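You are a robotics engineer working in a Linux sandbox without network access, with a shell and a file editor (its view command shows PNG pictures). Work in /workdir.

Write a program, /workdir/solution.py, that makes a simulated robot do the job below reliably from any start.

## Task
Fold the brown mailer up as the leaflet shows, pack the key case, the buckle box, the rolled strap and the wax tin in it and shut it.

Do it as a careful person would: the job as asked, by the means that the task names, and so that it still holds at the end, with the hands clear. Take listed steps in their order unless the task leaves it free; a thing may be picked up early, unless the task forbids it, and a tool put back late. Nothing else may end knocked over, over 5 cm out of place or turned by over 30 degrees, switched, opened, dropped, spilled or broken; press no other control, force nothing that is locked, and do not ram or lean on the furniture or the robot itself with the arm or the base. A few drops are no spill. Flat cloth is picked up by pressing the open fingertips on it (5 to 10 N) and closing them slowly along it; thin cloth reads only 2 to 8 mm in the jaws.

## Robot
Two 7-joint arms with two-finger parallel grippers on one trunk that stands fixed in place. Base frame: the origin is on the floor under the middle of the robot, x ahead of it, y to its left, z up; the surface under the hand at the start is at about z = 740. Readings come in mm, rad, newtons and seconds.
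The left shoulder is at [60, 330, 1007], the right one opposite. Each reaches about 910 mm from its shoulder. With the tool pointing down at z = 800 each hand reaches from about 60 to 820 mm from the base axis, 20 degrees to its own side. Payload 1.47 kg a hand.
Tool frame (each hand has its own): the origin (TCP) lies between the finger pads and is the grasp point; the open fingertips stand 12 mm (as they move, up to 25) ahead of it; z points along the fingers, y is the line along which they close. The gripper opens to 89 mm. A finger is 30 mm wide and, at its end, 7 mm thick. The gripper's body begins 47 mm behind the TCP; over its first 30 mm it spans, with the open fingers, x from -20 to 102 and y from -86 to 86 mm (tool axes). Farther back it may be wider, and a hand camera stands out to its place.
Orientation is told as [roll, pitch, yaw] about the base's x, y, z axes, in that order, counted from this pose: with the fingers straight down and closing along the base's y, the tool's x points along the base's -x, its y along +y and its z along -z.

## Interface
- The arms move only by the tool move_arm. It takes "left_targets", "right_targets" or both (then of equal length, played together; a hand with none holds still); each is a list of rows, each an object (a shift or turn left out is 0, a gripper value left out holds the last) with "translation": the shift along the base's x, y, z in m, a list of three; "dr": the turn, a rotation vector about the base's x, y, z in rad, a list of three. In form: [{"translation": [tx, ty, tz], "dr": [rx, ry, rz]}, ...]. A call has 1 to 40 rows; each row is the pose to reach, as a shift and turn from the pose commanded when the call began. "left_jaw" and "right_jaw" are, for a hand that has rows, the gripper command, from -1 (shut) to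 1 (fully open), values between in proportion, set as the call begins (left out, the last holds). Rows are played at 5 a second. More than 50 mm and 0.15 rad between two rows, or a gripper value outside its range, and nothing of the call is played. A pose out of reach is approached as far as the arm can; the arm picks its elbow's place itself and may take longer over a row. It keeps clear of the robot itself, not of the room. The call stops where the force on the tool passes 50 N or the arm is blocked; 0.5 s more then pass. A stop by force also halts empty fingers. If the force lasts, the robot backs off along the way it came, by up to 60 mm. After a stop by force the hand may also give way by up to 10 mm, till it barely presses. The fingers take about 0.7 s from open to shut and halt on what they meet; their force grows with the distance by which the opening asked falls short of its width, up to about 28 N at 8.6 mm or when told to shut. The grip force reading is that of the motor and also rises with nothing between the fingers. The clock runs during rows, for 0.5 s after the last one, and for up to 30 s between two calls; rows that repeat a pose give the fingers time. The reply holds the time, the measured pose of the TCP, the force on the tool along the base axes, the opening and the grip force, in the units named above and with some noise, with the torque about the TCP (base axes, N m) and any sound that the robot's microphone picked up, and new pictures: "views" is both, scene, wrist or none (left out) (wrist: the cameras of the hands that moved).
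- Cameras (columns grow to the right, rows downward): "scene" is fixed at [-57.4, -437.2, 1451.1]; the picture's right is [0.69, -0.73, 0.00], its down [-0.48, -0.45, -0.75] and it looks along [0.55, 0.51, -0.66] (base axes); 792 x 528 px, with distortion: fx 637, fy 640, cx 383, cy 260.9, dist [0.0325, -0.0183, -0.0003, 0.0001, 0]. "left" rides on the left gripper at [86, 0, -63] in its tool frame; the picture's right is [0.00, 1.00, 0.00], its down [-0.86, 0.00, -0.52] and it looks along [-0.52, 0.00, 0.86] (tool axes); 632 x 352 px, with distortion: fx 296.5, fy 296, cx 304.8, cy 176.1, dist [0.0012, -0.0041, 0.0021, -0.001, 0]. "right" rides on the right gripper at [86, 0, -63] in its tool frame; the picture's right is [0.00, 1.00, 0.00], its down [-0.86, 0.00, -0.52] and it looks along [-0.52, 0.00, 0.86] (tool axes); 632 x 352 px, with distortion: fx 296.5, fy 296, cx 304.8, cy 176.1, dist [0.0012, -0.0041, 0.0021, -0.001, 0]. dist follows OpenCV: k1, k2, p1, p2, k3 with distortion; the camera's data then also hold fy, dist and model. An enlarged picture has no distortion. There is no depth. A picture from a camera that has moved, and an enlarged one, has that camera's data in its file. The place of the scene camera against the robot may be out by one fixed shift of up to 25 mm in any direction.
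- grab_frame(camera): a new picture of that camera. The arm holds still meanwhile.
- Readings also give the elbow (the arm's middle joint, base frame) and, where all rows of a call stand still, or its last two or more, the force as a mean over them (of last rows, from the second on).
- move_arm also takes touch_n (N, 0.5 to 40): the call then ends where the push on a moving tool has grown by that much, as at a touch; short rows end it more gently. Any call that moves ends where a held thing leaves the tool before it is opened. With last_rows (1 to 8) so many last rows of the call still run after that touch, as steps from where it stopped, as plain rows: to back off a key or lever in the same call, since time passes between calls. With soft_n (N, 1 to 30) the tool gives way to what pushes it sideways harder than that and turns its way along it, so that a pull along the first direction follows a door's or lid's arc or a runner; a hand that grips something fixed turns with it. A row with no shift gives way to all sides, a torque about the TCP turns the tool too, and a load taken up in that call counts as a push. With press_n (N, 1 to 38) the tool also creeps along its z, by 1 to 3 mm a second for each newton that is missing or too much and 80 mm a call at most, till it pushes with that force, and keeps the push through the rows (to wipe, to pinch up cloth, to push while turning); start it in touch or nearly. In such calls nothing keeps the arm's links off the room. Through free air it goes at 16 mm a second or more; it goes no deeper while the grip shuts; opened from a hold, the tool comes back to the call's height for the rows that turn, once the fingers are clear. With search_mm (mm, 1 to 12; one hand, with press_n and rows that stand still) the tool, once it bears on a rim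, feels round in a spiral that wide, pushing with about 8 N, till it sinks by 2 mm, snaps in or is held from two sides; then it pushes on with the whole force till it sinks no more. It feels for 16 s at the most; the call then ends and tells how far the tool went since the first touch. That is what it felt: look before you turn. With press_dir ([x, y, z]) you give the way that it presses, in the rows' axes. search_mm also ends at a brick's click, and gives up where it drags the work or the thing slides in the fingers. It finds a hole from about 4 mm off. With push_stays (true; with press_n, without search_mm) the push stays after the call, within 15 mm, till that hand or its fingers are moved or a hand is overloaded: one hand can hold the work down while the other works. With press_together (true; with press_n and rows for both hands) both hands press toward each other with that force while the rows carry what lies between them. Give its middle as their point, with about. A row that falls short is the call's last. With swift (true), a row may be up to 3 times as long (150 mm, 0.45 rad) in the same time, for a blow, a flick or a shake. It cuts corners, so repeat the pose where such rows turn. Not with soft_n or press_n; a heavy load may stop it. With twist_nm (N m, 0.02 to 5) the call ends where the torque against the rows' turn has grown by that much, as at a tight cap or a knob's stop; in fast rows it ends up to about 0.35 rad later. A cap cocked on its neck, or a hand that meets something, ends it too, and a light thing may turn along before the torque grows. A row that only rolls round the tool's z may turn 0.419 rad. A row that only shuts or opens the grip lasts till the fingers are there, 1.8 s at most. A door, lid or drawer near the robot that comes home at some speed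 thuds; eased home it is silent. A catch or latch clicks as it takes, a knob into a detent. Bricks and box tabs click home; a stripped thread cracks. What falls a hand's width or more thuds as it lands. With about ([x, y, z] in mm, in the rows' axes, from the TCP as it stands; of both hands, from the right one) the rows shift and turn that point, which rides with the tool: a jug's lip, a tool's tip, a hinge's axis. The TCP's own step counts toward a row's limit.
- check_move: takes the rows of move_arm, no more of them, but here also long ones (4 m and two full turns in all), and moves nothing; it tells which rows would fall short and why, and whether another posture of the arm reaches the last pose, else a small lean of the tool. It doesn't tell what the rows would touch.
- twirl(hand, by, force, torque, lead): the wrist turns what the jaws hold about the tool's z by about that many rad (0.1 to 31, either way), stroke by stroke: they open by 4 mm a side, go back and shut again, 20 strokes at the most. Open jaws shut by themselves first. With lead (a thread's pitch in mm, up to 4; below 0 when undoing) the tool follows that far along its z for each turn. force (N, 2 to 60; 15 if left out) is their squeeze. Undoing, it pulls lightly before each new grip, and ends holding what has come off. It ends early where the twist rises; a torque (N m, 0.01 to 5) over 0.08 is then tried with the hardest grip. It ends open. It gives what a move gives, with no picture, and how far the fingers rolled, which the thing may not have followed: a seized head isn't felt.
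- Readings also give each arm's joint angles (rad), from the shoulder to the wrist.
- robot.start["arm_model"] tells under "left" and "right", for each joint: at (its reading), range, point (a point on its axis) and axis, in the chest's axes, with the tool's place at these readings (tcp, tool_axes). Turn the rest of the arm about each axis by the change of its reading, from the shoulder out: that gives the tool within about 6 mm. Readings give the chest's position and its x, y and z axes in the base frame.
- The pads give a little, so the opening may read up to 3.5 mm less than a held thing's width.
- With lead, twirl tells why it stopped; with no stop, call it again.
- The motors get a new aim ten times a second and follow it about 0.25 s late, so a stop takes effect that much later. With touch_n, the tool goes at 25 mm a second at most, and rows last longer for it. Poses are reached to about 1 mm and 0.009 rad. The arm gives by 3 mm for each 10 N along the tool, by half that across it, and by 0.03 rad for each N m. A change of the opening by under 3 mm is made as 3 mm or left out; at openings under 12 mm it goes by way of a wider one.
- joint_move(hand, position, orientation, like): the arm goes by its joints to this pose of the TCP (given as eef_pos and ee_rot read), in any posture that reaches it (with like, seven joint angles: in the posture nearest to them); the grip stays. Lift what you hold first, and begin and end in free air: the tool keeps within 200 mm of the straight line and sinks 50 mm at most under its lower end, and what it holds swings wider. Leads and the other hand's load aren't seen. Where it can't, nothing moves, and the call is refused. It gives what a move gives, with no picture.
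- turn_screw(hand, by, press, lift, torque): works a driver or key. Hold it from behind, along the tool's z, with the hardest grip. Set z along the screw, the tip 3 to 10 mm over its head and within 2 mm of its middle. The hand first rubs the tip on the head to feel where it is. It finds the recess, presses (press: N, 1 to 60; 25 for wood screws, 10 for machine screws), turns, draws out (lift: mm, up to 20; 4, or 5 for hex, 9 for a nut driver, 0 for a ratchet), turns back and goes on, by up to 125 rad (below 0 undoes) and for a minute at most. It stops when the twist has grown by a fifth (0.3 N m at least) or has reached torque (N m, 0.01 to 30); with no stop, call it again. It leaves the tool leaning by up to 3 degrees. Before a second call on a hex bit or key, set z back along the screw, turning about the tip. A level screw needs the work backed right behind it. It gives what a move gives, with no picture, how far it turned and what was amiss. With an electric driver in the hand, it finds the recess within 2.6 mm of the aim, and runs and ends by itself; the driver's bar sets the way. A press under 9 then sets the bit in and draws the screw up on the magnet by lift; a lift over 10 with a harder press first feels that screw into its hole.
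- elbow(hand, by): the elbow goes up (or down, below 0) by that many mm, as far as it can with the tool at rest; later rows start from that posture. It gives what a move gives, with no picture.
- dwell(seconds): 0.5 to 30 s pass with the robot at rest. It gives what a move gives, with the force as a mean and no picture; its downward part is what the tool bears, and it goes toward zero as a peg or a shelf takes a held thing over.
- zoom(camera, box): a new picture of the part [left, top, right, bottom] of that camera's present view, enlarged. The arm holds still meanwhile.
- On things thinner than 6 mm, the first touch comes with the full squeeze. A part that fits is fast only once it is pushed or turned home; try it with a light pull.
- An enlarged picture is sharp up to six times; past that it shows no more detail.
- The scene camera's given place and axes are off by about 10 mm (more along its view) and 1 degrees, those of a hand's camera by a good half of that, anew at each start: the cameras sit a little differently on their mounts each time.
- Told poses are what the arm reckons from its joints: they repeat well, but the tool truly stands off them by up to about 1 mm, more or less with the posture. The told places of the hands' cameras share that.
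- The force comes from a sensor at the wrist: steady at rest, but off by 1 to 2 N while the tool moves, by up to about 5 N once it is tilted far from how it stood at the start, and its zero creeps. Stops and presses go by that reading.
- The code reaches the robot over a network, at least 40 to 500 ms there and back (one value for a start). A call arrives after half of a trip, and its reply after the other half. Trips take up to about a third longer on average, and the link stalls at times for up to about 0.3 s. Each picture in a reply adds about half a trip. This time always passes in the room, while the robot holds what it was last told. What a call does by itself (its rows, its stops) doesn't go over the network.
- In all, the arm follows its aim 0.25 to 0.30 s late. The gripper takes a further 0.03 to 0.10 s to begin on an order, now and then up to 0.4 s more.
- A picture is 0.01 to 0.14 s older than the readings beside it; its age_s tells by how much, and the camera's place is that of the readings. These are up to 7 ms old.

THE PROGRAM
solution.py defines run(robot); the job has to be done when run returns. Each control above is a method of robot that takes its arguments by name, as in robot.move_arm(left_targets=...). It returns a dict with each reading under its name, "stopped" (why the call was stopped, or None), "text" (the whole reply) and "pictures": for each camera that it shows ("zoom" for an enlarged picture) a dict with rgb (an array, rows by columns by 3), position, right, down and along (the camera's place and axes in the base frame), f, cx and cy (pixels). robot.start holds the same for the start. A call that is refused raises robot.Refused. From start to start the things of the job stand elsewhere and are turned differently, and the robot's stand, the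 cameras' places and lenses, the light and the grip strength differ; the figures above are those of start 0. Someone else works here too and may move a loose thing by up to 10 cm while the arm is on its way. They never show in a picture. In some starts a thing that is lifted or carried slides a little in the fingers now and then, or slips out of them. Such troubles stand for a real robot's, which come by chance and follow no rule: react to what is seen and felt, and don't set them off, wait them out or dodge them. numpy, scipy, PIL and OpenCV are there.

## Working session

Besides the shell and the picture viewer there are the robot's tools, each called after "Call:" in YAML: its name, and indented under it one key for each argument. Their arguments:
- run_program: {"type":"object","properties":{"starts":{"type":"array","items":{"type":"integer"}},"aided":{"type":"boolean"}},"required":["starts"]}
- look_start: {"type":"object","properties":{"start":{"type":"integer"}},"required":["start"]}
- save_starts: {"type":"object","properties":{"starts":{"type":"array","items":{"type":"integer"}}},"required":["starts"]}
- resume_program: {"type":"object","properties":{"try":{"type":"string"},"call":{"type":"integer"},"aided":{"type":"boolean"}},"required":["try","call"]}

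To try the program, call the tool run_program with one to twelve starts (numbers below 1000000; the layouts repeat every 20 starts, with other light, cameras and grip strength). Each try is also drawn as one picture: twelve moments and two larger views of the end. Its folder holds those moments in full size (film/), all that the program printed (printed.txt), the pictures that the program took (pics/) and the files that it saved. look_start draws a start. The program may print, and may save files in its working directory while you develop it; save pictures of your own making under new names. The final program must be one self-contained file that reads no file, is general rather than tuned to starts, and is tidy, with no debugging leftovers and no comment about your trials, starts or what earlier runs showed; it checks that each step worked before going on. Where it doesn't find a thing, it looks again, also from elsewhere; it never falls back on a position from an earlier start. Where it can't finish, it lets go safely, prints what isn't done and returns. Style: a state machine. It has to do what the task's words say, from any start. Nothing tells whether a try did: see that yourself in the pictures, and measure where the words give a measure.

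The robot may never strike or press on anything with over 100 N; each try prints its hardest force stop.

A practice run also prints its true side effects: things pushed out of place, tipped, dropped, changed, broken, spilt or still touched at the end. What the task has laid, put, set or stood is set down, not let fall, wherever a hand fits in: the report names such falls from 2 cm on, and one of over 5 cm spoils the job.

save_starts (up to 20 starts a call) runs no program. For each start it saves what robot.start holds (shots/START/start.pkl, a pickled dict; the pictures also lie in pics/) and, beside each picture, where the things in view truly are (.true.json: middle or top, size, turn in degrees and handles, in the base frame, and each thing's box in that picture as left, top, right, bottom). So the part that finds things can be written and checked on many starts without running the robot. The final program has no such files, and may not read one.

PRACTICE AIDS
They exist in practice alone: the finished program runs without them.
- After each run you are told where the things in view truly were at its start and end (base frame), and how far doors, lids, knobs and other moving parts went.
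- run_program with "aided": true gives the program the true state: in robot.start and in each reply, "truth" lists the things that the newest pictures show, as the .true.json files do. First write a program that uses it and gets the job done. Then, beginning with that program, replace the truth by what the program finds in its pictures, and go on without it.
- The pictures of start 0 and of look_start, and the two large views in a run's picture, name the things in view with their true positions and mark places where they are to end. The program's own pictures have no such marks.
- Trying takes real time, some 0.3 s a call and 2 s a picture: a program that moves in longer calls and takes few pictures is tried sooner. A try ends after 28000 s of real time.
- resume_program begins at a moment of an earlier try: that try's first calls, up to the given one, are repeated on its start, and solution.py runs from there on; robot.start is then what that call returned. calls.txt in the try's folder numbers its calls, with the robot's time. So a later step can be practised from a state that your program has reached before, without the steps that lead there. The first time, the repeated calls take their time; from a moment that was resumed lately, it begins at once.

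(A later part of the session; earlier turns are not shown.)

```bash
cd /workdir && sed -n 1420,1700p solution.py
```

```text
    def find_goods(self, name):
        """Looks down on the board, and on its surroundings if need be, until this thing is found."""
        near = self.goods.pop(name).p[:2] if name in self.goods else self.look_at
        self.arms.open(RIGHT, 89)
        for shift in ((0, 0), (110, 0), (-110, 0), (0, 170), (0, -120)):
            spot = np.clip(near + shift, (310, -350), (640, 120))
            slant = np.interp(np.linalg.norm(spot - SHOULDER), [430, 730], [8, 34])  # keeps far spots within reach
            pose = viewing(vec(*spot, TABLE) + X * 30, lean(-X, slant), -X, 380)
            view = self.look_from(RIGHT, self.arms.frame.inverse() @ pose)
            found = {other: find_good(GOODS[other], view, spot) for other in GOODS if other not in self.packed}
            self.goods.update({other: pose for other, pose in found.items() if pose})
            if found[name]:
                return
        raise Trouble(f"the {name} is not to be seen")

    def leeway(self, name, pose):
        """The room to grip a thing: from its sides to the other goods, and from the hand's bulk to the mailer."""
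        gaps = []
        for other in self.goods.keys() - self.packed - {name}:
            x, y, _ = abs((pose.inverse() @ self.goods[other])(footprint(GOODS[other]))).T
            gaps += list(y[x < 19] - GOODS[name].width / 2)
        bulk = (self.mailer.frame.inverse() @ pose)([(-100, 0, 0), (-50, 0, 0), (0, 40, 0), (0, -40, 0)])[:, :2]
        for middle, half in (((0, 0), (66, 104)), ((75, 0), (35, 165))):  # round the box, and round its lid
            gaps += list(np.linalg.norm(np.maximum(abs(bulk - middle) - half, 0), axis=1) - 14)
        return min(gaps)

    def facing(self, name, pose):
        """Of the poses that a thing looks the same in, the one that leaves the hand most room and suits the wrist."""
        easy, circular = easy_yaw(pose.p), GOODS[name].length == GOODS[name].width
        yaws = pose.yaw + np.arange(-360, 361, 15 if circular else 180)

        def merit(yaw):
            to_turn = abs(easy + (135 if circular else 60) - yaw)  # roughly, on the way into the box
            return min(23, self.leeway(name, level_pose(*pose.p, yaw))) - to_turn / 100

        return level_pose(*pose.p, max(yaws[abs(yaws - easy) < 155], key=merit))

    def make_room(self, name, pose):
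        """Draws a thing, with the fingertips on its top, to the nearest spot where the hand has room to grip it."""
        arms, on_table = self.arms, pose.p[2] < BOARD - 1

        def merit(shift):
            free = self.room.around(pose.p + shift) - 25 if on_table else 23
            return min(23, free, self.leeway(name, self.facing(name, pose + shift))) - np.linalg.norm(shift) / 15

        shift = max((far * vec(cos(a), sin(a), 0) for far in range(10, 170 if on_table else 50, 10)
                     for a in range(0, 360, 30)), key=merit) @ arms.frame.R
        x, y, z = arms.frame.inverse()(pose.p + Z * GOODS[name].rims[-1][0])
        tilt = np.interp(np.linalg.norm(pose.p[:2] - SHOULDER), [380, 560], [0, 20])  # upright near the shoulder
        top = standing(x + 0.3 * tilt, y, -X, tilt, Y) + Z * (z - CARD)
        arms.swing_to(RIGHT, top + Z * 110, top)
        arms.move({RIGHT: top + Z * 45}, {RIGHT: 0}, hold=1)
        arms.move({RIGHT: top - Z * 4}, step=2, touch_n=4)
        pressed = arms.aim[RIGHT] - Z * 3
        arms.move({RIGHT: [pressed, pressed + shift]}, step=5, hold=2)
        arms.move({RIGHT: [pressed + shift + Z * height for height in (6, 110)]}, step=20)

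    def take(self, name, pose):
        """Looks closely at a thing and grips it. Returns its pose, or None if it is not there or is hemmed in."""
        arms, good, views = self.arms, GOODS[name], []

        def hand(height):
            return arms.frame.inverse() @ pose @ on_good(good) + Z * height

        arms.swing_to(RIGHT, hand(130), hand(0))
        for height in (90, 32):
            arms.move({RIGHT: hand(height)}, {RIGHT: good.width + 20}, hold=2)
            views.append(self.view("right"))
            pose, share = place_good(good, views, pose)
            if share < 0.7 or (gap := self.leeway(name, pose)) < 16:
                return None
        arms.move({RIGHT: hand(28)}, {RIGHT: good.width + 2 * np.clip(gap - 15, 3.5, 10)}, hold=1)
        arms.move({RIGHT: hand(0)}, step=5, hold=1, touch_n=6)
        if arms.pose(RIGHT).p[2] > hand(6.5).p[2]:
            del self.goods[name]
            raise Trouble(f"the fingers found no room round the {name}")
        arms.grip([RIGHT], good.width - 4, good.width + 3)
        self.held = name
        return pose

    def pick(self, name):
        """Grips a thing across its width, once the hand has room for that. Returns where it lay."""
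        for attempt in range(5):
            if attempt:
                self.find_goods(name)
            pose = self.facing(name, self.goods[name])
            if self.leeway(name, pose) < 18:
                self.make_room(name, pose)
            elif pose := self.take(name, pose):
                return pose
        raise Trouble(f"the {name} could not be gripped")

    def carry(self, way, step):
        self.arms.move({RIGHT: way}, step=step, hold=2, carrying=True)
        name = self.held
        if self.arms.opening(RIGHT) < GOODS[name].width - 4 or "held thing left" in (self.arms.last["stopped"] or ""):
            self.held = None
            del self.goods[name]
            self.look_at = self.arms.base_pose(RIGHT).p[:2]
            raise Trouble(f"the {name} slipped out")

    def set_down(self, depth, shove=0):
        """Lowers what is held until it touches, by `depth` at the most, slides it along X and lets go of it."""
        arms = self.arms
        arms.move({RIGHT: arms.aim[RIGHT] - Z * depth}, step=max(1.5, depth / 30), touch_n=3, carrying=True)
        rest = arms.pose(RIGHT) + vec(shove, 0, 0.5)
        if shove:
            arms.move({RIGHT: [rest - X * shove, rest]}, step=2, hold=1)
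        arms.move({RIGHT: rest}, {RIGHT: max(arms.opening(RIGHT), GOODS[self.held].width) + 5}, hold=3)
        self.held = None
        arms.move({RIGHT: [rest + Z * 25, rest + Z * 90]}, step=15)

    def bring(self, name):
        """Takes a thing into the box, allowing for how far it has slid in the fingers."""
        arms, good, grip = self.arms, GOODS[name], on_good(GOODS[name])
        lay, (x, y, yaw) = arms.frame.inverse() @ self.pick(name), good.spot
        self.carry([level_pose(*lay.p[:2], 40, lay.yaw) @ grip], 10)
        easy = easy_yaw(arms.frame(lay.p)) - arms.frame.yaw
        start = vec(min(lay.p[0], -90), lay.p[1], 70, easy + (lay.yaw - easy + 180) % 360 - 180)  # clear of the lid
        self.carry([level_pose(*place) @ grip for place in np.linspace(start, (-90, -200, 80, yaw), 5)], 25)
        self.look(self.views())
        self.carry([level_pose(x, y, 84, yaw) @ grip], 25)
        held, share = fit_good(good, [self.view("right")], arms.base_pose(RIGHT) @ grip.inverse(), (4, 0, 4, 0))
        slide = (arms.frame.inverse()(held.p) - vec(x, y, 84)) * (share > 0.5)
        self.carry([level_pose(*(vec(x, y, height) - slide), yaw) @ grip for height in (84, CARD + 10)], 25)
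        self.set_down(16, good.end[0] - x)
        self.goods[name] = arms.frame @ level_pose(good.end[0], y, CARD, yaw)

    def pack(self, name):
        arms, good = self.arms, GOODS[name]
        self.step_aside()
        arms.swing_to(LEFT, post(LEFT), post(LEFT))
        if name not in self.goods:
            self.find_goods(name)
        if (abs(arms.frame.inverse()(self.goods[name].p)[:2]) > (64, 100)).any():  # unless it has fallen in
            self.bring(name)
        self.packed.add(name)
        if good.end[1] != good.spot[1]:
            self.push(name)

    def push(self, name):
        """Pushes a thing towards its side of the box."""
        arms, good, high = self.arms, GOODS[name], vec(-30, 0, 130)
        end, way = good.end[1], np.sign(good.end[1])
        start = partial(beside_good, good, arms.frame.inverse()(self.goods[name].p)[1] - way * 6)
        arms.move({RIGHT: [Pose(high, arms.aim[RIGHT].R), Pose(high, start(0).R), start(32)]}, {RIGHT: 16}, hold=1)
        arms.move({RIGHT: start(6)}, step=4, touch_n=5)
        if arms.pose(RIGHT).p[2] > start(12).p[2]:
            raise Trouble(f"the fingers found no room beside the {name}")
        arms.move({RIGHT: beside_good(good, end, 6)}, step=4, hold=2)
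        arms.move({RIGHT: [beside_good(good, end - way * 5, height) for height in (6, 100)]}, step=25)
        self.goods[name] = arms.frame @ level_pose(*good.end, CARD, 0)

    def check_goods(self):
        """Looks into the box: each thing must be seen on its floor."""
        arms = self.arms
        high, over = vec(-30, 0, 135), fingers(vec(-12, 12, 125), Z, Y)
        arms.move({RIGHT: [Pose(high, arms.aim[RIGHT].R), Pose(high, over.R), over]}, {RIGHT: 0}, hold=2)
        view = self.view("right")
        for name, good in GOODS.items():
            if fit_good(good, [view], self.goods[name], (8, 8, 0, 4))[1] < 0.3:
                self.packed.remove(name)
                del self.goods[name]
        if len(self.packed) == len(GOODS):
            self.checked.add("goods")

    # ------------------------------------------------------------ shutting

    def wings(self):
        """Folds both wings, steers them into the box and presses the lid down far enough to keep them there."""
        arms, off = self.arms, -100 * sin(self.mailer.angles["lid"]) * X
        self.approach({side: on_wing(side, 0, 0, 15, 50) + off for side in HAND}, {LEFT: 40, RIGHT: 40})
        arms.move({side: on_wing(side, 0, 0, 15) + off for side in HAND}, step=20, hold=1)
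        arms.move({side: on_wing(side, 0, 0, 15) for side in HAND}, step=5, hold=1)
        arms.grip(HAND, 1.5, 5)
        self.expect({"lid": 51, "left wing": 88, "right wing": 88})
        down = 3 * Z  # keeps the box on the table, or the goods would creep forwards
        arms.move({side: [on_wing(side, a, 0, 15) - down * min(1, a / 10) for a in sweep(0, 100, 5)]
                   for side in HAND}, hold=2)
        for side in HAND:
            arms.open(side, 12)
            arms.move({side: on_wing(side, 100)}, hold=1)
            arms.grip([side], 1.5, 5)
        arms.move({side: [on_wing(side, 100, a) - down * min(1.3, a / 6) for a in sweep(0, 45, 3)]
                   for side in HAND}, hold=2)
        arms.move({side: [on_wing(side, a, 45) - Z for a in sweep(100, 91, 3)] for side in HAND}, hold=1)
        for side in HAND:
            clear = on_wing(side, 90, 45, 2, 28)
            arms.move({side: on_wing(side, 91, 45)}, {side: 14}, hold=3)
            arms.move({side: [clear, clear + side * Y * 70, fingers(vec(-10, side * 190, 170), Z, X)]}, step=15, hold=1)
            if side == LEFT:
                over = on_lid(42, 95, 30, 35)
                arms.move({LEFT: [over + vec(0, 130, 20), over, on_lid(42, 95, 30, 5)]}, {LEFT: 0}, step=20)
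                arms.move({LEFT: [on_lid(a, 95, 30) for a in (43, 45)]}, step=3, hold=2)
        arms.move({LEFT: [on_lid(a, 67 / sin(a), 30) for a in sweep(45, 72, 1.5)]}, hold=5)
        arms.move({LEFT: [on_lid(a, 67 / sin(a), 30) for a in sweep(72, 42, 3)] + [on_lid(42, 100, 30, 35)]}, hold=2)

    def brace(self, right):
        """Sets the left hand against the back of the box, while the right one goes to a pose beside it."""
        arms = self.arms
        if np.linalg.norm(arms.aim[LEFT].p - behind_box().p) > 10:
            arms.move({LEFT: Pose(behind_box(30).p + Z * 120, arms.aim[LEFT].R)}, {LEFT: 56})
            arms.swing_to(LEFT, behind_box(25) + Z * 110, behind_box())
            arms.swing_to(RIGHT, *right)
            self.look(self.views())
            arms.move({LEFT: [behind_box(12) + Z * 60, behind_box(12)]}, step=20, hold=1)
            arms.move({LEFT: behind_box(-3)}, step=3, hold=2)
            self.adopt(self.mailer.moved((*self.mailer.frame(-3 * X)[:2], self.mailer.place[2])))
        else:
            arms.swing_to(RIGHT, *right)
            self.look(self.views())

    def braced(self, force):
        return self.arms.bearing(LEFT, behind_box(), -X * force)

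    def crease_tuck(self):
        """Pinches the tuck and twists it over, pushing it towards the lid so that the lid stays where it is."""
        arms, lid = self.arms, 46

        def pinch(angle, force):
            return arms.bearing(RIGHT, on_tuck(lid, angle), force * vec(sin(lid), 0, -cos(lid)))

        self.brace((on_tuck(lid, 0, 130), on_tuck(lid, 45)))
        arms.move({RIGHT: [on_tuck(lid, 0, 45), on_tuck(lid, 0)]}, {RIGHT: 50}, step=15, hold=1)
        arms.grip([RIGHT], 1.5, 5)
        self.expect({"tuck": 52})
        arms.move({RIGHT: pinch(0, 6), LEFT: self.braced(6 * sin(lid))}, step=2, hold=3)
        arms.move({RIGHT: [pinch(a, 6) for a in sweep(0, 96, 3)]}, hold=3)
        arms.dwell(3)
        back = [(a, np.interp(a, [52, 75], [0, 6])) for a in sweep(96, 52, 4)]
        arms.move({RIGHT: [pinch(a, force) for a, force in back],
                   LEFT: [self.braced(force * sin(lid)) for _, force in back]}, hold=2)
        arms.move({RIGHT: on_tuck(lid, 52)}, {RIGHT: 24}, hold=4)
        arms.move({RIGHT: [on_tuck(lid, 52, 45), on_tuck(lid, 52, 130)]}, step=20)
        self.mailer = self.mailer.changed({"lid": lid})

    def shut(self):
        """Bends the tuck under, steers it in behind the front wall and presses the lid home."""
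        arms = self.arms
        keys = np.array([(44, 50, 44, 0), (52, 66, 43, 1), (55, 85, 41, 3), (56, 112, 38, 4.5), (63, 112, 36, 4.5),
                         (71, 104, 33, 4), (75, 101, 29, 4)])  # lid, tuck, radius of the fingertip on the tuck, force
        first = astride_tuck(*keys[0, :3])
        self.brace((first + vec(0, -150, 60), astride_tuck(58, 90, 40)))
        arms.move({RIGHT: [first + Z * 40, first + Z * 5]}, {RIGHT: 54}, step=25)
        self.expect({"lid": 90, "tuck": 89})
        for start, end in zip(keys, keys[1:]):
            way = [start + (end - start) * part for part in sweep(0, 1, 3 / (abs(end - start) @ (2, 1, 0, 0)))]
            arms.move({RIGHT: [arms.bearing(RIGHT, astride_tuck(lid, tuck, radius),
                                            force * lid_panel("tuck", lid, tuck).R[:, 2])
                               for lid, tuck, radius, force in way],
                       LEFT: [self.braced(max(0, -force * cos(lid + tuck) - 2)) for lid, tuck, _, force in way]},
                      hold=2)
        last = lid_panel("lid", keys[-1, 0]).inverse() @ astride_tuck(*keys[-1, :3])
        rear = last(vec(0, -27 * np.sign(last.R[0, 1]), tip_reach(54)))
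        way = [fingers(lid_panel("lid", lid)(rear), lean(X, tilt), -Y, 54, X)
               for lid, tilt in ((75, 0), (76, 10), (83, 8))]
        arms.move({LEFT: [behind_box(10), behind_box(10) + Z * 90, behind_box(10) + vec(-60, 240, 120)]}, step=25)
        arms.move({RIGHT: way}, step=3, hold=2)
        arms.move({RIGHT: way[-1] + Z * 60}, step=8)
        arms.move({RIGHT: [on_lid(68, 108, -20, 25), on_lid(68, 108, -20, 3)]}, {RIGHT: 0}, step=20)
        arms.move({RIGHT: [on_lid(a, 108, -20) for a in (*sweep(68, 86, 2), *sweep(86, 93, 0.5))]}, hold=4)
        if (gap := arms.pose(RIGHT).p[2] - on_lid(90, 108, -20).p[2]) > 2:
            raise Trouble(f"the lid stays {gap:.0f} mm open")
        arms.move({RIGHT: [on_lid(90, 108, -20, gap) for gap in (10, 80)]}, step=15)
        self.checked.add("lid")

    def check_box(self):
        """Stands back, gives the lid time to spring open if it will, and measures it."""
        self.withdraw()
        self.arms.dwell(5)
        self.measure()
        if self.mailer.angles["lid"] > 85:
            self.checked.add("box")


def run(robot):
    Job(robot).run()
```

Call:
run_program:
  starts: [220,221,222,223,225,227,228,233,61252,804470,15514,420036]
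  aided: false

```text
start 220: the program ran to its end; ended at 1112 s after 553 calls; force stops 0; side effects: none; picture: runs/117_start220/film.png
truly, at the start (base frame, mm): brown mailer middle [453.0, 189.0, 741.0], turned -72.0 degrees; key case middle [448.0, -215.0, 758.0], turned -54.0 degrees; brown mailer inside top [456.0, 190.0, 743.0], turned -72.0 degrees; buckle box middle [373.0, -268.0, 759.0], turned -54.0 degrees; rolled strap middle [430.0, -346.0, 759.0], turned -54.0 degrees; wax tin middle [508.0, -297.0, 758.0], turned -54.0 degrees; brown mailer front wall middle [362.0, 160.0, 741.0], turned to 0.0 degrees (shut 90.0, open 0.0); brown mailer right outer wall middle [494.0, 61.0, 741.0], turned to 0.0 degrees (shut 90.0, open 0.0); brown mailer right front ear middle [403.0, 38.0, 741.0], turned to -0.0 degrees (shut 90.0, open 0.0); brown mailer right wall top middle [505.0, 28.0, 741.0], turned to 0.0 degrees (shut 90.0, open 0.0); brown mailer back wall middle [544.0, 219.0, 741.0], turned to -0.0 degrees (shut 90.0, open 0.0); brown mailer right back ear middle [582.0, 96.0, 741.0], turned to 0.0 degrees (shut 90.0, open 0.0); brown mailer right inner wall middle [516.0, -5.0, 741.0], turned to 0.0 degrees (shut 90.0, open 0.0); brown mailer left outer wall middle [411.0, 318.0, 741.0], turned to 0.0 degrees (shut 90.0, open 0.0); brown mailer left front ear middle [323.0, 282.0, 741.0], turned to -0.0 degrees (shut 90.0, open 0.0); brown mailer left back ear middle [503.0, 341.0, 741.0], turned to 0.0 degrees (shut 90.0, open 0.0)
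truly, at the end (base frame, mm): brown mailer middle [489.0, 144.0, 741.0], turned -66.0 degrees; brown mailer right wall top middle [530.0, 52.0, 805.0], turned to 87.8 degrees (shut 90.0, open 0.0); brown mailer left wall top middle [449.0, 235.0, 805.0], turned to 90.0 degrees (shut 90.0, open 0.0); brown mailer right lid wing middle [527.0, 59.0, 779.0], turned to 89.0 degrees (shut 90.0, open 0.0); brown mailer left lid wing middle [452.0, 228.0, 779.0], turned to 89.0 degrees (shut 90.0, open 0.0); brown mailer right outer wall middle [531.0, 49.0, 773.0], turned to 89.6 degrees (shut 90.0, open 0.0); brown mailer left outer wall middle [448.0, 238.0, 773.0], turned to 89.6 degrees (shut 90.0, open 0.0); brown mailer right inner wall middle [528.0, 56.0, 774.0], turned to 91.6 degrees (shut 90.0, open 0.0); brown mailer right front ear middle [497.0, 38.0, 772.0], turned to 89.6 degrees (shut 90.0, open 0.0); brown mailer left inner wall middle [450.0, 232.0, 773.0], turned to 89.3 degrees (shut 90.0, open 0.0); brown mailer lid middle [490.0, 144.0, 802.0], turned to 90.9 degrees (shut 90.0, open 0.0); brown mailer front wall middle [431.0, 118.0, 773.0], turned to 89.2 degrees (shut 90.0, open 0.0); brown mailer tuck flap middle [433.0, 119.0, 772.0], turned to 88.7 degrees (shut 90.0, open 0.0); brown mailer back wall middle [547.0, 169.0, 773.0], turned to 91.2 degrees (shut 90.0, open 0.0); spares board middle [432.0, -280.0, 744.0], turned -54.0 degrees; mailer leaflet middle [858.0, 157.0, 873.0], turned -107.0 degrees
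truly, parts that move: brown mailer front wall turns from 90 (shut) to 0 (open) degrees: 0 at the start, 0 to 149.3 on the way, 89.2 at the end; brown mailer right outer wall turns from 90 (shut) to 0 (open) degrees: 0 at the start, 0 to 90.4 on the way, 89.6 at the end; brown mailer right front ear turns from 90 (shut) to 0 (open) degrees: -0 at the start, -31.6 to 139.6 on the way, 89.6 at the end; brown mailer right wall top turns from 90 (shut) to 0 (open) degrees: 0 at the start, -0.7 to 98.5 on the way, 87.8 at the end; brown mailer back wall turns from 90 (shut) to 0 (open) degrees: -0 at the start, -0 to 100.2 on the way, 91.2 at the end; brown mailer right back ear turns from 90 (shut) to 0 (open) degrees: 0 at the start, -0.9 to 136.9 on the way, 89.6 at the end; brown mailer right inner wall turns from 90 (shut) to 0 (open) degrees: 0 at the start, 0 to 108.8 on the way, 91.6 at the end; brown mailer left outer wall turns from 90 (shut) to 0 (open) degrees: 0 at the start, -0.2 to 92 on the way, 89.6 at the end

start 221: the program ran to its end; ended at 1170 s after 553 calls; force stops 0; side effects: none; picture: runs/117_start221/film.png
truly, at the start (base frame, mm): brown mailer middle [551.0, 246.0, 741.0], turned -128.0 degrees; key case middle [620.0, -257.0, 758.0], turned 160.0 degrees; brown mailer inside top [554.0, 243.0, 743.0], turned -128.0 degrees; buckle box middle [653.0, -171.0, 759.0], turned 160.0 degrees; rolled strap middle [562.0, -138.0, 759.0], turned 160.0 degrees; wax tin middle [525.0, -223.0, 758.0], turned 160.0 degrees; brown mailer right front ear middle [397.0, 203.0, 741.0], turned to -0.0 degrees (shut 90.0, open 0.0); brown mailer right outer wall middle [467.0, 139.0, 741.0], turned to 0.0 degrees (shut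 90.0, open 0.0); brown mailer right wall top middle [446.0, 112.0, 741.0], turned to 0.0 degrees (shut 90.0, open 0.0); brown mailer front wall middle [476.0, 304.0, 741.0], turned to 0.0 degrees (shut 90.0, open 0.0); brown mailer right inner wall middle [425.0, 85.0, 741.0], turned to 0.0 degrees (shut 90.0, open 0.0); lining middle [529.0, -506.0, 755.0], its own corners [[491.0, -536.0, 741.0], [441.0, -469.0, 741.0], [492.0, -467.0, 768.0], [611.0, -581.0, 741.0]], 31% lying open; brown mailer right back ear middle [546.0, 86.0, 741.0], turned to 0.0 degrees (shut 90.0, open 0.0); brown mailer back wall middle [626.0, 187.0, 741.0], turned to -0.0 degrees (shut 90.0, open 0.0); brown mailer left front ear middle [556.0, 405.0, 741.0], turned to -0.0 degrees (shut 90.0, open 0.0); brown mailer left outer wall middle [634.0, 352.0, 741.0], turned to 0.0 degrees (shut 90.0, open 0.0)
truly, at the end (base frame, mm): brown mailer right wall top middle [533.0, 53.0, 805.0], turned to 88.3 degrees (shut 90.0, open 0.0); brown mailer left wall top middle [457.0, 239.0, 804.0], turned to 90.6 degrees (shut 90.0, open 0.0); brown mailer right lid wing middle [530.0, 61.0, 779.0], turned to 89.0 degrees (shut 90.0, open 0.0); brown mailer left lid wing middle [460.0, 232.0, 779.0], turned to 89.0 degrees (shut 90.0, open 0.0); brown mailer right outer wall middle [534.0, 50.0, 773.0], turned to 89.6 degrees (shut 90.0, open 0.0); brown mailer left outer wall middle [456.0, 242.0, 773.0], turned to 89.6 degrees (shut 90.0, open 0.0); brown mailer right inner wall middle [532.0, 57.0, 774.0], turned to 91.0 degrees (shut 90.0, open 0.0); brown mailer left inner wall middle [459.0, 235.0, 773.0], turned to 88.7 degrees (shut 90.0, open 0.0); brown mailer lid middle [495.0, 146.0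, 802.0], turned to 90.9 degrees (shut 90.0, open 0.0); brown mailer front wall middle [435.0, 122.0, 773.0], turned to 89.1 degrees (shut 90.0, open 0.0); brown mailer tuck flap middle [438.0, 123.0, 772.0], turned to 88.7 degrees (shut 90.0, open 0.0); brown mailer back wall middle [554.0, 170.0, 773.0], turned to 91.2 degrees (shut 90.0, open 0.0); spares board middle [597.0, -193.0, 744.0], turned 160.0 degrees
truly, parts that move: brown mailer right front ear turns from 90 (shut) to 0 (open) degrees: -0 at the start, -34.2 to 139.5 on the way, 89.6 at the end; brown mailer right outer wall turns from 90 (shut) to 0 (open) degrees: 0 at the start, 0 to 90.4 on the way, 89.6 at the end; brown mailer right wall top turns from 90 (shut) to 0 (open) degrees: 0 at the start, -0.7 to 99.7 on the way, 88.3 at the end; brown mailer front wall turns from 90 (shut) to 0 (open) degrees: 0 at the start, 0 to 149.9 on the way, 89.1 at the end; brown mailer right inner wall turns from 90 (shut) to 0 (open) degrees: 0 at the start, 0 to 109.7 on the way, 91 at the end; brown mailer right back ear turns from 90 (shut) to 0 (open) degrees: 0 at the start, -0.5 to 137.6 on the way, 89.6 at the end; brown mailer back wall turns from 90 (shut) to 0 (open) degrees: -0 at the start, -0 to 98.9 on the way, 91.2 at the end; brown mailer left front ear turns from 90 (shut) to 0 (open) degrees: -0 at the start, -34.2 to 137.4 on the way, 89.6 at the end

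start 222: the program ran to its end; ended at 1139 s after 558 calls; force stops 0; side effects: none; picture: runs/117_start222/film.png
truly, at the start (base frame, mm): brown mailer middle [426.0, 134.0, 741.0], turned -71.0 degrees; key case middle [360.0, -353.0, 758.0], turned 126.0 degrees; brown mailer inside top [430.0, 135.0, 743.0], turned -71.0 degrees; buckle box middle [435.0, -300.0, 759.0], turned 126.0 degrees; rolled strap middle [377.0, -222.0, 759.0], turned 126.0 degrees; wax tin middle [300.0, -272.0, 758.0], turned 126.0 degrees; spares board middle [376.0, -288.0, 744.0], turned 126.0 degrees; brown mailer right front ear middle [380.0, -19.0, 741.0], turned to -0.0 degrees (shut 90.0, open 0.0); brown mailer front wall middle [336.0, 102.0, 741.0], turned to 0.0 degrees (shut 90.0, open 0.0); brown mailer right outer wall middle [471.0, 7.0, 741.0], turned to 0.0 degrees (shut 90.0, open 0.0); brown mailer right wall top middle [483.0, -26.0, 741.0], turned to 0.0 degrees (shut 90.0, open 0.0); brown mailer right inner wall middle [494.0, -59.0, 741.0], turned to 0.0 degrees (shut 90.0, open 0.0); brown mailer right back ear middle [558.0, 44.0, 741.0], turned to 0.0 degrees (shut 90.0, open 0.0); brown mailer back wall middle [517.0, 166.0, 741.0], turned to -0.0 degrees (shut 90.0, open 0.0); lining middle [429.0, -606.0, 755.0], its own corners [[391.0, -636.0, 741.0], [341.0, -569.0, 741.0], [391.0, -567.0, 768.0], [511.0, -681.0, 741.0]], 31% lying open; brown mailer left front ear middle [295.0, 224.0, 741.0], turned to -0.0 degrees (shut 90.0, open 0.0)
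truly, at the end (base frame, mm): brown mailer left wall top middle [457.0, 236.0, 804.0], turned to 91.1 degrees (shut 90.0, open 0.0); brown mailer right wall top middle [532.0, 51.0, 805.0], turned to 87.9 degrees (shut 90.0, open 0.0); brown mailer left lid wing middle [459.0, 229.0, 779.0], turned to 89.0 degrees (shut 90.0, open 0.0); brown mailer right lid wing middle [529.0, 58.0, 779.0], turned to 89.0 degrees (shut 90.0, open 0.0); brown mailer left outer wall middle [455.0, 239.0, 773.0], turned to 89.6 degrees (shut 90.0, open 0.0); brown mailer right outer wall middle [534.0, 48.0, 773.0], turned to 89.6 degrees (shut 90.0, open 0.0); brown mailer left inner wall middle [458.0, 233.0, 773.0], turned to 88.3 degrees (shut 90.0, open 0.0); brown mailer right inner wall middle [531.0, 54.0, 774.0], turned to 91.5 degrees (shut 90.0, open 0.0); brown mailer lid middle [495.0, 144.0, 802.0], turned to 90.9 degrees (shut 90.0, open 0.0); brown mailer front wall middle [435.0, 119.0, 773.0], turned to 89.2 degrees (shut 90.0, open 0.0); brown mailer tuck flap middle [438.0, 120.0, 772.0], turned to 88.7 degrees (shut 90.0, open 0.0); brown mailer back wall middle [553.0, 168.0, 773.0], turned to 91.2 degrees (shut 90.0, open 0.0); mailer leaflet middle [864.0, 25.0, 873.0], turned -101.0 degrees; spares board middle [376.0, -288.0, 744.0], turned 126.0 degrees
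truly, parts that move: brown mailer right front ear turns from 90 (shut) to 0 (open) degrees: -0 at the start, -45.2 to 137.6 on the way, 89.6 at the end; brown mailer front wall turns from 90 (shut) to 0 (open) degrees: 0 at the start, 0 to 152.6 on the way, 89.2 at the end; brown mailer right outer wall turns from 90 (shut) to 0 (open) degrees: 0 at the start, 0 to 90.4 on the way, 89.6 at the end; brown mailer right wall top turns from 90 (shut) to 0 (open) degrees: 0 at the start, -0.7 to 98.6 on the way, 87.9 at the end; brown mailer right inner wall turns from 90 (shut) to 0 (open) degrees: 0 at the start, -0.1 to 109.2 on the way, 91.5 at the end; brown mailer right back ear turns from 90 (shut) to 0 (open) degrees: 0 at the start, -0.9 to 138.1 on the way, 89.6 at the end; brown mailer back wall turns from 90 (shut) to 0 (open) degrees: -0 at the start, -0 to 100.2 on the way, 91.2 at the end; brown mailer left front ear turns from 90 (shut) to 0 (open) degrees: -0 at the start, -45.2 to 140.4 on the way, 89.6 at the end

start 223: the program ran to its end; ended at 1189 s after 595 calls; force stops 0; side effects: none; picture: runs/117_start223/film.png
truly, at the start (base frame, mm): brown mailer middle [439.0, 241.0, 741.0], turned -76.0 degrees; key case middle [495.0, -271.0, 758.0], turned 140.0 degrees; brown mailer inside top [442.0, 242.0, 743.0], turned -76.0 degrees; buckle box middle [556.0, -203.0, 759.0], turned 140.0 degrees; rolled strap middle [482.0, -140.0, 759.0], turned 140.0 degrees; wax tin middle [418.0, -206.0, 758.0], turned 140.0 degrees; brown mailer right outer wall middle [472.0, 110.0, 741.0], turned to 0.0 degrees (shut 90.0, open 0.0); brown mailer right wall top middle [481.0, 77.0, 741.0], turned to 0.0 degrees (shut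 90.0, open 0.0); brown mailer right front ear middle [379.0, 93.0, 741.0], turned to -0.0 degrees (shut 90.0, open 0.0); brown mailer right inner wall middle [489.0, 43.0, 741.0], turned to 0.0 degrees (shut 90.0, open 0.0); brown mailer right back ear middle [562.0, 140.0, 741.0], turned to 0.0 degrees (shut 90.0, open 0.0); brown mailer front wall middle [346.0, 218.0, 741.0], turned to 0.0 degrees (shut 90.0, open 0.0); spares board middle [496.0, -204.0, 744.0], turned 140.0 degrees; brown mailer back wall middle [531.0, 265.0, 741.0], turned to -0.0 degrees (shut 90.0, open 0.0); brown mailer right lid wing middle [652.0, 176.0, 741.0], turned to 0.0 degrees (shut 90.0, open 0.0); brown mailer lid middle [622.0, 288.0, 741.0], turned to 0.0 degrees (shut 90.0, open 0.0)
truly, at the end (base frame, mm): brown mailer right wall top middle [528.0, 50.0, 805.0], turned to 88.9 degrees (shut 90.0, open 0.0); brown mailer left wall top middle [451.0, 235.0, 804.0], turned to 90.5 degrees (shut 90.0, open 0.0); brown mailer left lid wing middle [454.0, 228.0, 779.0], turned to 89.0 degrees (shut 90.0, open 0.0); brown mailer right lid wing middle [525.0, 57.0, 779.0], turned to 89.0 degrees (shut 90.0, open 0.0); brown mailer left outer wall middle [450.0, 238.0, 773.0], turned to 89.6 degrees (shut 90.0, open 0.0); brown mailer right outer wall middle [529.0, 47.0, 773.0], turned to 89.6 degrees (shut 90.0, open 0.0); brown mailer right inner wall middle [526.0, 54.0, 774.0], turned to 90.5 degrees (shut 90.0, open 0.0); brown mailer left inner wall middle [452.0, 232.0, 773.0], turned to 88.9 degrees (shut 90.0, open 0.0); brown mailer lid middle [490.0, 143.0, 802.0], turned to 90.9 degrees (shut 90.0, open 0.0); brown mailer front wall middle [430.0, 118.0, 773.0],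 turned to 89.2 degrees (shut 90.0, open 0.0); brown mailer tuck flap middle [433.0, 119.0, 772.0], turned to 88.7 degrees (shut 90.0, open 0.0); brown mailer back wall middle [548.0, 167.0, 773.0], turned to 91.2 degrees (shut 90.0, open 0.0); spares board middle [496.0, -204.0, 744.0], turned 140.0 degrees
truly, parts that move: brown mailer right outer wall turns from 90 (shut) to 0 (open) degrees: 0 at the start, 0 to 90.4 on the way, 89.6 at the end; brown mailer right wall top turns from 90 (shut) to 0 (open) degrees: 0 at the start, -0.7 to 98.9 on the way, 88.9 at the end; brown mailer right front ear turns from 90 (shut) to 0 (open) degrees: -0 at the start, -35.9 to 139.7 on the way, 89.6 at the end; brown mailer right inner wall turns from 90 (shut) to 0 (open) degrees: 0 at the start, -0.3 to 110 on the way, 90.5 at the end; brown mailer right back ear turns from 90 (shut) to 0 (open) degrees: 0 at the start, 0 to 138.1 on the way, 89.6 at the end; brown mailer front wall turns from 90 (shut) to 0 (open) degrees: 0 at the start, 0 to 150.3 on the way, 89.2 at the end; brown mailer back wall turns from 90 (shut) to 0 (open) degrees: -0 at the start, -0 to 95.2 on the way, 91.2 at the end; brown mailer right lid wing turns from 90 (shut) to 0 (open) degrees: 0 at the start, -0.3 to 99.5 on the way, 89 at the end
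lift the right side: the finger slipped off the edge

start 225: the program ran to its end; ended at 1150 s after 564 calls; force stops 0; side effects: none; picture: runs/117_start225/film.png
truly, at the start (base frame, mm): brown mailer middle [415.0, 307.0, 741.0], turned -131.0 degrees; key case middle [359.0, -131.0, 758.0], turned -16.0 degrees; brown mailer inside top [418.0, 304.0, 743.0], turned -131.0 degrees; buckle box middle [331.0, -219.0, 759.0], turned -16.0 degrees; rolled strap middle [424.0, -246.0, 759.0], turned -16.0 degrees; wax tin middle [456.0, -159.0, 758.0], turned -16.0 degrees; brown mailer right back ear middle [402.0, 148.0, 741.0], turned to 0.0 degrees (shut 90.0, open 0.0); brown mailer right lid wing middle [484.0, 95.0, 741.0], turned to 0.0 degrees (shut 90.0, open 0.0); brown mailer back wall middle [487.0, 245.0, 741.0], turned to -0.0 degrees (shut 90.0, open 0.0); brown mailer right outer wall middle [327.0, 205.0, 741.0], turned to 0.0 degrees (shut 90.0, open 0.0); brown mailer lid middle [558.0, 183.0, 741.0], turned to 0.0 degrees (shut 90.0, open 0.0); brown mailer right wall top middle [304.0, 178.0, 741.0], turned to 0.0 degrees (shut 90.0, open 0.0); brown mailer right inner wall middle [281.0, 152.0, 741.0], turned to 0.0 degrees (shut 90.0, open 0.0); spares board middle [386.0, -193.0, 744.0], turned -16.0 degrees; brown mailer tuck flap middle [627.0, 125.0, 741.0], turned to -0.0 degrees (shut 90.0, open 0.0); brown mailer right front ear middle [259.0, 271.0, 741.0], turned to -0.0 degrees (shut 90.0, open 0.0)
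truly, at the end (base frame, mm): brown mailer right wall top middle [530.0, 52.0, 804.0], turned to 91.1 degrees (shut 90.0, open 0.0); brown mailer left wall top middle [452.0, 237.0, 805.0], turned to 89.9 degrees (shut 90.0, open 0.0); brown mailer right lid wing middle [526.0, 59.0, 779.0], turned to 89.0 degrees (shut 90.0, open 0.0); brown mailer left lid wing middle [454.0, 229.0, 779.0], turned to 89.0 degrees (shut 90.0, open 0.0); brown mailer right outer wall middle [531.0, 49.0, 773.0], turned to 89.6 degrees (shut 90.0, open 0.0); brown mailer left outer wall middle [450.0, 240.0, 773.0], turned to 89.6 degrees (shut 90.0, open 0.0); brown mailer right inner wall middle [528.0, 56.0, 773.0], turned to 88.2 degrees (shut 90.0, open 0.0); brown mailer left inner wall middle [453.0, 233.0, 774.0], turned to 89.5 degrees (shut 90.0, open 0.0); brown mailer lid middle [491.0, 145.0, 803.0], turned to 90.6 degrees (shut 90.0, open 0.0); brown mailer tuck flap middle [434.0, 120.0, 772.0], turned to 89.1 degrees (shut 90.0, open 0.0); brown mailer front wall middle [431.0, 119.0, 773.0], turned to 89.1 degrees (shut 90.0, open 0.0); brown mailer back wall middle [549.0, 169.0, 773.0], turned to 91.2 degrees (shut 90.0, open 0.0); spares board middle [386.0, -193.0, 744.0], turned -16.0 degrees; mailer leaflet middle [858.0, 198.0, 873.0], turned -80.0 degrees
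truly, parts that move: brown mailer right back ear turns from 90 (shut) to 0 (open) degrees: 0 at the start, 0 to 139.7 on the way, 89.6 at the end; brown mailer right lid wing turns from 90 (shut) to 0 (open) degrees: 0 at the start, -0.1 to 99.3 on the way, 89 at the end; brown mailer back wall turns from 90 (shut) to 0 (open) degrees: -0 at the start, -0 to 97.9 on the way, 91.2 at the end; brown mailer right outer wall turns from 90 (shut) to 0 (open) degrees: 0 at the start, 0 to 90.4 on the way, 89.6 at the end; brown mailer lid turns from 90 (shut) to 0 (open) degrees: 0 at the start, -17.2 to 90.6 on the way, 90.6 at the end; brown mailer right wall top turns from 90 (shut) to 0 (open) degrees: 0 at the start, -0.7 to 98.3 on the way, 91.1 at the end; brown mailer right inner wall turns from 90 (shut) to 0 (open) degrees: 0 at the start, -0.2 to 109.5 on the way, 88.2 at the end; brown mailer tuck flap turns from 90 (shut) to 0 (open) degrees: -0 at the start, -1.3 to 110.3 on the way, 89.1 at the end

start 227: the program ran to its end; ended at 1263 s after 592 calls; force stops 0; side effects: none; picture: runs/117_start227/film.png
truly, at the start (base frame, mm): brown mailer middle [381.0, 316.0, 741.0], turned -76.0 degrees; key case middle [564.0, -195.0, 758.0], turned -159.0 degrees; brown mailer inside top [385.0, 317.0, 743.0], turned -76.0 degrees; buckle box middle [533.0, -109.0, 759.0], turned -159.0 degrees; rolled strap middle [442.0, -143.0, 759.0], turned -159.0 degrees; wax tin middle [470.0, -232.0, 758.0], turned -159.0 degrees; brown mailer back wall middle [474.0, 338.0, 741.0], turned to -0.0 degrees (shut 90.0, open 0.0); brown mailer right back ear middle [503.0, 213.0, 741.0], turned to 0.0 degrees (shut 90.0, open 0.0);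 brown mailer right outer wall middle [413.0, 184.0, 741.0], turned to 0.0 degrees (shut 90.0, open 0.0); brown mailer right lid wing middle [594.0, 248.0, 741.0], turned to 0.0 degrees (shut 90.0, open 0.0); brown mailer lid middle [565.0, 360.0, 741.0], turned to 0.0 degrees (shut 90.0, open 0.0); brown mailer right wall top middle [421.0, 151.0, 741.0], turned to 0.0 degrees (shut 90.0, open 0.0); brown mailer right inner wall middle [429.0, 117.0, 741.0], turned to 0.0 degrees (shut 90.0, open 0.0); brown mailer front wall middle [288.0, 293.0, 741.0], turned to 0.0 degrees (shut 90.0, open 0.0); brown mailer left back ear middle [442.0, 463.0, 741.0], turned to 0.0 degrees (shut 90.0, open 0.0); spares board middle [505.0, -162.0, 744.0], turned -159.0 degrees
truly, at the end (base frame, mm): brown mailer right wall top middle [529.0, 52.0, 805.0], turned to 90.3 degrees (shut 90.0, open 0.0); brown mailer left wall top middle [454.0, 238.0, 805.0], turned to 89.6 degrees (shut 90.0, open 0.0); brown mailer right lid wing middle [526.0, 59.0, 779.0], turned to 89.0 degrees (shut 90.0, open 0.0); brown mailer left lid wing middle [457.0, 230.0, 779.0], turned to 89.0 degrees (shut 90.0, open 0.0); brown mailer right outer wall middle [531.0, 49.0, 773.0], turned to 89.6 degrees (shut 90.0, open 0.0); brown mailer left outer wall middle [453.0, 241.0, 773.0], turned to 89.6 degrees (shut 90.0, open 0.0); brown mailer right inner wall middle [528.0, 56.0, 773.0], turned to 89.0 degrees (shut 90.0, open 0.0); brown mailer left inner wall middle [455.0, 234.0, 774.0], turned to 89.8 degrees (shut 90.0, open 0.0); brown mailer lid middle [492.0, 145.0, 802.0], turned to 90.8 degrees (shut 90.0, open 0.0); spares board middle [505.0, -162.0, 744.0], turned -159.0 degrees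; brown mailer front wall middle [432.0, 121.0, 773.0], turned to 89.2 degrees (shut 90.0, open 0.0); brown mailer tuck flap middle [435.0, 122.0, 772.0], turned to 88.8 degrees (shut 90.0, open 0.0); brown mailer back wall middle [550.0, 169.0, 773.0], turned to 91.2 degrees (shut 90.0, open 0.0)
truly, parts that move: brown mailer back wall turns from 90 (shut) to 0 (open) degrees: -0 at the start, -0 to 101.8 on the way, 91.2 at the end; brown mailer right back ear turns from 90 (shut) to 0 (open) degrees: 0 at the start, -1.6 to 137.3 on the way, 89.6 at the end; brown mailer right outer wall turns from 90 (shut) to 0 (open) degrees: 0 at the start, 0 to 90.4 on the way, 89.6 at the end; brown mailer right lid wing turns from 90 (shut) to 0 (open) degrees: 0 at the start, -0.5 to 99.3 on the way, 89 at the end; brown mailer lid turns from 90 (shut) to 0 (open) degrees: 0 at the start, -18.6 to 90.8 on the way, 90.8 at the end; brown mailer right wall top turns from 90 (shut) to 0 (open) degrees: 0 at the start, -0.7 to 99 on the way, 90.3 at the end; brown mailer right inner wall turns from 90 (shut) to 0 (open) degrees: 0 at the start, -0.5 to 110.1 on the way, 89 at the end; brown mailer front wall turns from 90 (shut) to 0 (open) degrees: 0 at the start, 0 to 150.1 on the way, 89.2 at the end
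lift the right side: the finger slipped off the edge

start 228: the program ran to its end; ended at 1153 s after 564 calls; force stops 0; side effects: none; picture: runs/117_start228/film.png
truly, at the start (base frame, mm): brown mailer middle [403.0, 235.0, 741.0], turned -115.0 degrees; key case middle [460.0, -157.0, 758.0], turned -87.0 degrees; brown mailer inside top [407.0, 233.0, 743.0], turned -115.0 degrees; buckle box middle [368.0, -159.0, 759.0], turned -87.0 degrees; rolled strap middle [372.0, -256.0, 759.0], turned -87.0 degrees; wax tin middle [465.0, -258.0, 758.0], turned -87.0 degrees; brown mailer right back ear middle [434.0, 79.0, 741.0], turned to 0.0 degrees (shut 90.0, open 0.0); brown mailer back wall middle [490.0, 195.0, 741.0], turned to -0.0 degrees (shut 90.0, open 0.0); brown mailer right outer wall middle [346.0, 113.0, 741.0], turned to 0.0 degrees (shut 90.0, open 0.0); brown mailer right lid wing middle [527.0, 50.0, 741.0], turned to 0.0 degrees (shut 90.0, open 0.0); brown mailer right wall top middle [331.0, 81.0, 741.0], turned to 0.0 degrees (shut 90.0, open 0.0); brown mailer lid middle [575.0, 155.0, 741.0], turned to 0.0 degrees (shut 90.0, open 0.0); brown mailer right inner wall middle [317.0, 50.0, 741.0], turned to 0.0 degrees (shut 90.0, open 0.0); spares board middle [410.0, -202.0, 744.0], turned -87.0 degrees; brown mailer right front ear middle [263.0, 158.0, 741.0], turned to -0.0 degrees (shut 90.0, open 0.0); brown mailer front wall middle [317.0, 275.0, 741.0], turned to 0.0 degrees (shut 90.0, open 0.0)
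truly, at the end (base frame, mm): brown mailer right wall top middle [529.0, 52.0, 804.0], turned to 93.5 degrees (shut 90.0, open 0.0); brown mailer left wall top middle [453.0, 237.0, 805.0], turned to 90.3 degrees (shut 90.0, open 0.0); brown mailer right lid wing middle [526.0, 59.0, 779.0], turned to 89.0 degrees (shut 90.0, open 0.0); brown mailer left lid wing middle [456.0, 230.0, 779.0], turned to 89.0 degrees (shut 90.0, open 0.0); brown mailer right outer wall middle [530.0, 48.0, 773.0], turned to 89.6 degrees (shut 90.0, open 0.0); brown mailer left outer wall middle [451.0, 240.0, 773.0], turned to 89.6 degrees (shut 90.0, open 0.0); brown mailer right inner wall middle [528.0, 55.0, 773.0], turned to 85.9 degrees (shut 90.0, open 0.0); brown mailer left inner wall middle [454.0, 233.0, 773.0], turned to 89.0 degrees (shut 90.0, open 0.0); brown mailer lid middle [491.0, 144.0, 802.0], turned to 90.9 degrees (shut 90.0, open 0.0); brown mailer front wall middle [431.0, 120.0, 773.0], turned to 89.2 degrees (shut 90.0, open 0.0); brown mailer tuck flap middle [434.0, 121.0, 772.0], turned to 88.7 degrees (shut 90.0, open 0.0); brown mailer back wall middle [549.0, 168.0, 773.0], turned to 91.2 degrees (shut 90.0, open 0.0); spares board middle [410.0, -202.0, 744.0], turned -87.0 degrees
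truly, parts that move: brown mailer right back ear turns from 90 (shut) to 0 (open) degrees: 0 at the start, -2 to 138.1 on the way, 89.6 at the end; brown mailer back wall turns from 90 (shut) to 0 (open) degrees: -0 at the start, -0 to 101.9 on the way, 91.2 at the end; brown mailer right outer wall turns from 90 (shut) to 0 (open) degrees: 0 at the start, 0 to 90.4 on the way, 89.6 at the end; brown mailer right lid wing turns from 90 (shut) to 0 (open) degrees: 0 at the start, -0.6 to 99.6 on the way, 89 at the end; brown mailer right wall top turns from 90 (shut) to 0 (open) degrees: 0 at the start, -0.7 to 98.5 on the way, 93.5 at the end; brown mailer lid turns from 90 (shut) to 0 (open) degrees: 0 at the start, -19.1 to 90.9 on the way, 90.9 at the end; brown mailer right inner wall turns from 90 (shut) to 0 (open) degrees: 0 at the start, -0.1 to 108.5 on the way, 85.9 at the end; brown mailer right front ear turns from 90 (shut) to 0 (open) degrees: -0 at the start, -34.4 to 138.7 on the way, 89.6 at the end

start 233: the program ran to its end; ended at 1264 s after 562 calls; force stops 0; side effects: none; picture: runs/117_start233/film.png
truly, at the start (base frame, mm): brown mailer middle [380.0, 258.0, 741.0], turned -98.0 degrees; key case middle [446.0, -169.0, 758.0], turned 7.0 degrees; brown mailer inside top [384.0, 257.0, 743.0], turned -98.0 degrees; buckle box middle [456.0, -260.0, 759.0], turned 7.0 degrees; rolled strap middle [552.0, -248.0, 759.0], turned 7.0 degrees; wax tin middle [546.0, -156.0, 758.0], turned 7.0 degrees; brown mailer right back ear middle [455.0, 117.0, 741.0], turned to 0.0 degrees (shut 90.0, open 0.0); brown mailer right outer wall middle [361.0, 124.0, 741.0], turned to 0.0 degrees (shut 90.0, open 0.0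); brown mailer right wall top middle [356.0, 90.0, 741.0], turned to 0.0 degrees (shut 90.0, open 0.0); brown mailer right lid wing middle [552.0, 116.0, 741.0], turned to 0.0 degrees (shut 90.0, open 0.0); brown mailer back wall middle [475.0, 244.0, 741.0], turned to -0.0 degrees (shut 90.0, open 0.0); brown mailer right inner wall middle [351.0, 56.0, 741.0], turned to 0.0 degrees (shut 90.0, open 0.0); brown mailer lid middle [568.0, 230.0, 741.0], turned to 0.0 degrees (shut 90.0, open 0.0); spares board middle [495.0, -215.0, 744.0], turned 7.0 degrees; brown mailer right front ear middle [268.0, 144.0, 741.0], turned to -0.0 degrees (shut 90.0, open 0.0); brown mailer front wall middle [286.0, 271.0, 741.0], turned to 0.0 degrees (shut 90.0, open 0.0)
truly, at the end (base frame, mm): brown mailer right wall top middle [526.0, 53.0, 805.0], turned to 88.2 degrees (shut 90.0, open 0.0); brown mailer left wall top middle [450.0, 238.0, 804.0], turned to 91.1 degrees (shut 90.0, open 0.0); brown mailer right lid wing middle [523.0, 60.0, 779.0], turned to 89.0 degrees (shut 90.0, open 0.0); brown mailer left lid wing middle [453.0, 231.0, 779.0], turned to 89.0 degrees (shut 90.0, open 0.0); brown mailer right outer wall middle [528.0, 50.0, 773.0], turned to 89.6 degrees (shut 90.0, open 0.0); brown mailer left outer wall middle [449.0, 241.0, 773.0], turned to 89.6 degrees (shut 90.0, open 0.0); brown mailer right inner wall middle [525.0, 56.0, 774.0], turned to 91.2 degrees (shut 90.0, open 0.0); brown mailer left inner wall middle [452.0, 234.0, 773.0], turned to 88.2 degrees (shut 90.0, open 0.0); brown mailer lid middle [488.0, 145.0, 803.0], turned to 90.6 degrees (shut 90.0, open 0.0); brown mailer tuck flap middle [431.0, 122.0, 772.0], turned to 89.1 degrees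 (shut 90.0, open 0.0); brown mailer front wall middle [429.0, 121.0, 773.0], turned to 89.1 degrees (shut 90.0, open 0.0); brown mailer back wall middle [547.0, 169.0, 773.0], turned to 91.2 degrees (shut 90.0, open 0.0); spares board middle [495.0, -215.0, 744.0], turned 7.0 degrees; mailer leaflet middle [830.0, 208.0, 873.0], turned -98.0 degrees
truly, parts that move: brown mailer right back ear turns from 90 (shut) to 0 (open) degrees: 0 at the start, -1.2 to 138.8 on the way, 89.6 at the end; brown mailer right outer wall turns from 90 (shut) to 0 (open) degrees: 0 at the start, 0 to 90.4 on the way, 89.6 at the end; brown mailer right wall top turns from 90 (shut) to 0 (open) degrees: 0 at the start, -0.7 to 98.9 on the way, 88.2 at the end; brown mailer right lid wing turns from 90 (shut) to 0 (open) degrees: 0 at the start, -0.1 to 99.5 on the way, 89 at the end; brown mailer back wall turns from 90 (shut) to 0 (open) degrees: -0 at the start, -0 to 100.8 on the way, 91.2 at the end; brown mailer right inner wall turns from 90 (shut) to 0 (open) degrees: 0 at the start, -0.1 to 109.7 on the way, 91.2 at the end; brown mailer lid turns from 90 (shut) to 0 (open) degrees: 0 at the start, -18 to 90.6 on the way, 90.6 at the end; brown mailer right front ear turns from 90 (shut) to 0 (open) degrees: -0 at the start, -38.4 to 137.7 on the way, 89.6 at the end

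start 61252: the program ran to its end; ended at 1152 s after 556 calls; force stops 0; side effects: none; picture: runs/117_start61252/film.png
truly, at the start (base frame, mm): brown mailer middle [392.0, 213.0, 741.0], turned -108.0 degrees; key case middle [374.0, -121.0, 758.0], turned -13.0 degrees; brown mailer inside top [395.0, 212.0, 743.0], turned -108.0 degrees; buckle box middle [351.0, -210.0, 759.0], turned -13.0 degrees; rolled strap middle [446.0, -231.0, 759.0], turned -13.0 degrees; wax tin middle [472.0, -143.0, 758.0], turned -13.0 degrees; brown mailer back wall middle [483.0, 184.0, 741.0], turned to -0.0 degrees (shut 90.0, open 0.0); brown mailer right back ear middle [442.0, 62.0, 741.0], turned to 0.0 degrees (shut 90.0, open 0.0); brown mailer right outer wall middle [351.0, 85.0, 741.0], turned to 0.0 degrees (shut 90.0, open 0.0); brown mailer lid middle [572.0, 156.0, 741.0], turned to 0.0 degrees (shut 90.0, open 0.0); brown mailer right wall top middle [340.0, 51.0, 741.0], turned to 0.0 degrees (shut 90.0, open 0.0); brown mailer right lid wing middle [538.0, 45.0, 741.0], turned to 0.0 degrees (shut 90.0, open 0.0); brown mailer front wall middle [301.0, 242.0, 741.0], turned to 0.0 degrees (shut 90.0, open 0.0); brown mailer left back ear middle [520.0, 307.0, 741.0], turned to 0.0 degrees (shut 90.0, open 0.0); brown mailer right inner wall middle [330.0, 19.0, 741.0], turned to 0.0 degrees (shut 90.0, open 0.0); brown mailer right front ear middle [263.0, 119.0, 741.0], turned to -0.0 degrees (shut 90.0, open 0.0)
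truly, at the end (base frame, mm): brown mailer left wall top middle [456.0, 240.0, 805.0], turned to 90.1 degrees (shut 90.0, open 0.0); brown mailer right wall top middle [531.0, 55.0, 804.0], turned to 93.1 degrees (shut 90.0, open 0.0); brown mailer left lid wing middle [458.0, 233.0, 779.0], turned to 89.0 degrees (shut 90.0, open 0.0); brown mailer right lid wing middle [528.0, 62.0, 779.0], turned to 89.0 degrees (shut 90.0, open 0.0); brown mailer left outer wall middle [454.0, 244.0, 773.0], turned to 89.6 degrees (shut 90.0, open 0.0); brown mailer right outer wall middle [533.0, 52.0, 773.0], turned to 89.6 degrees (shut 90.0, open 0.0); brown mailer left inner wall middle [457.0, 237.0, 773.0], turned to 89.2 degrees (shut 90.0, open 0.0); brown mailer right inner wall middle [530.0, 58.0, 773.0], turned to 86.2 degrees (shut 90.0, open 0.0); brown mailer lid middle [494.0, 148.0, 802.0], turned to 90.9 degrees (shut 90.0, open 0.0); brown mailer front wall middle [434.0, 123.0, 773.0], turned to 89.2 degrees (shut 90.0, open 0.0); brown mailer tuck flap middle [437.0, 124.0, 772.0], turned to 88.7 degrees (shut 90.0, open 0.0); brown mailer back wall middle [552.0, 172.0, 773.0], turned to 91.2 degrees (shut 90.0, open 0.0); spares board middle [404.0, -181.0, 744.0], turned -13.0 degrees
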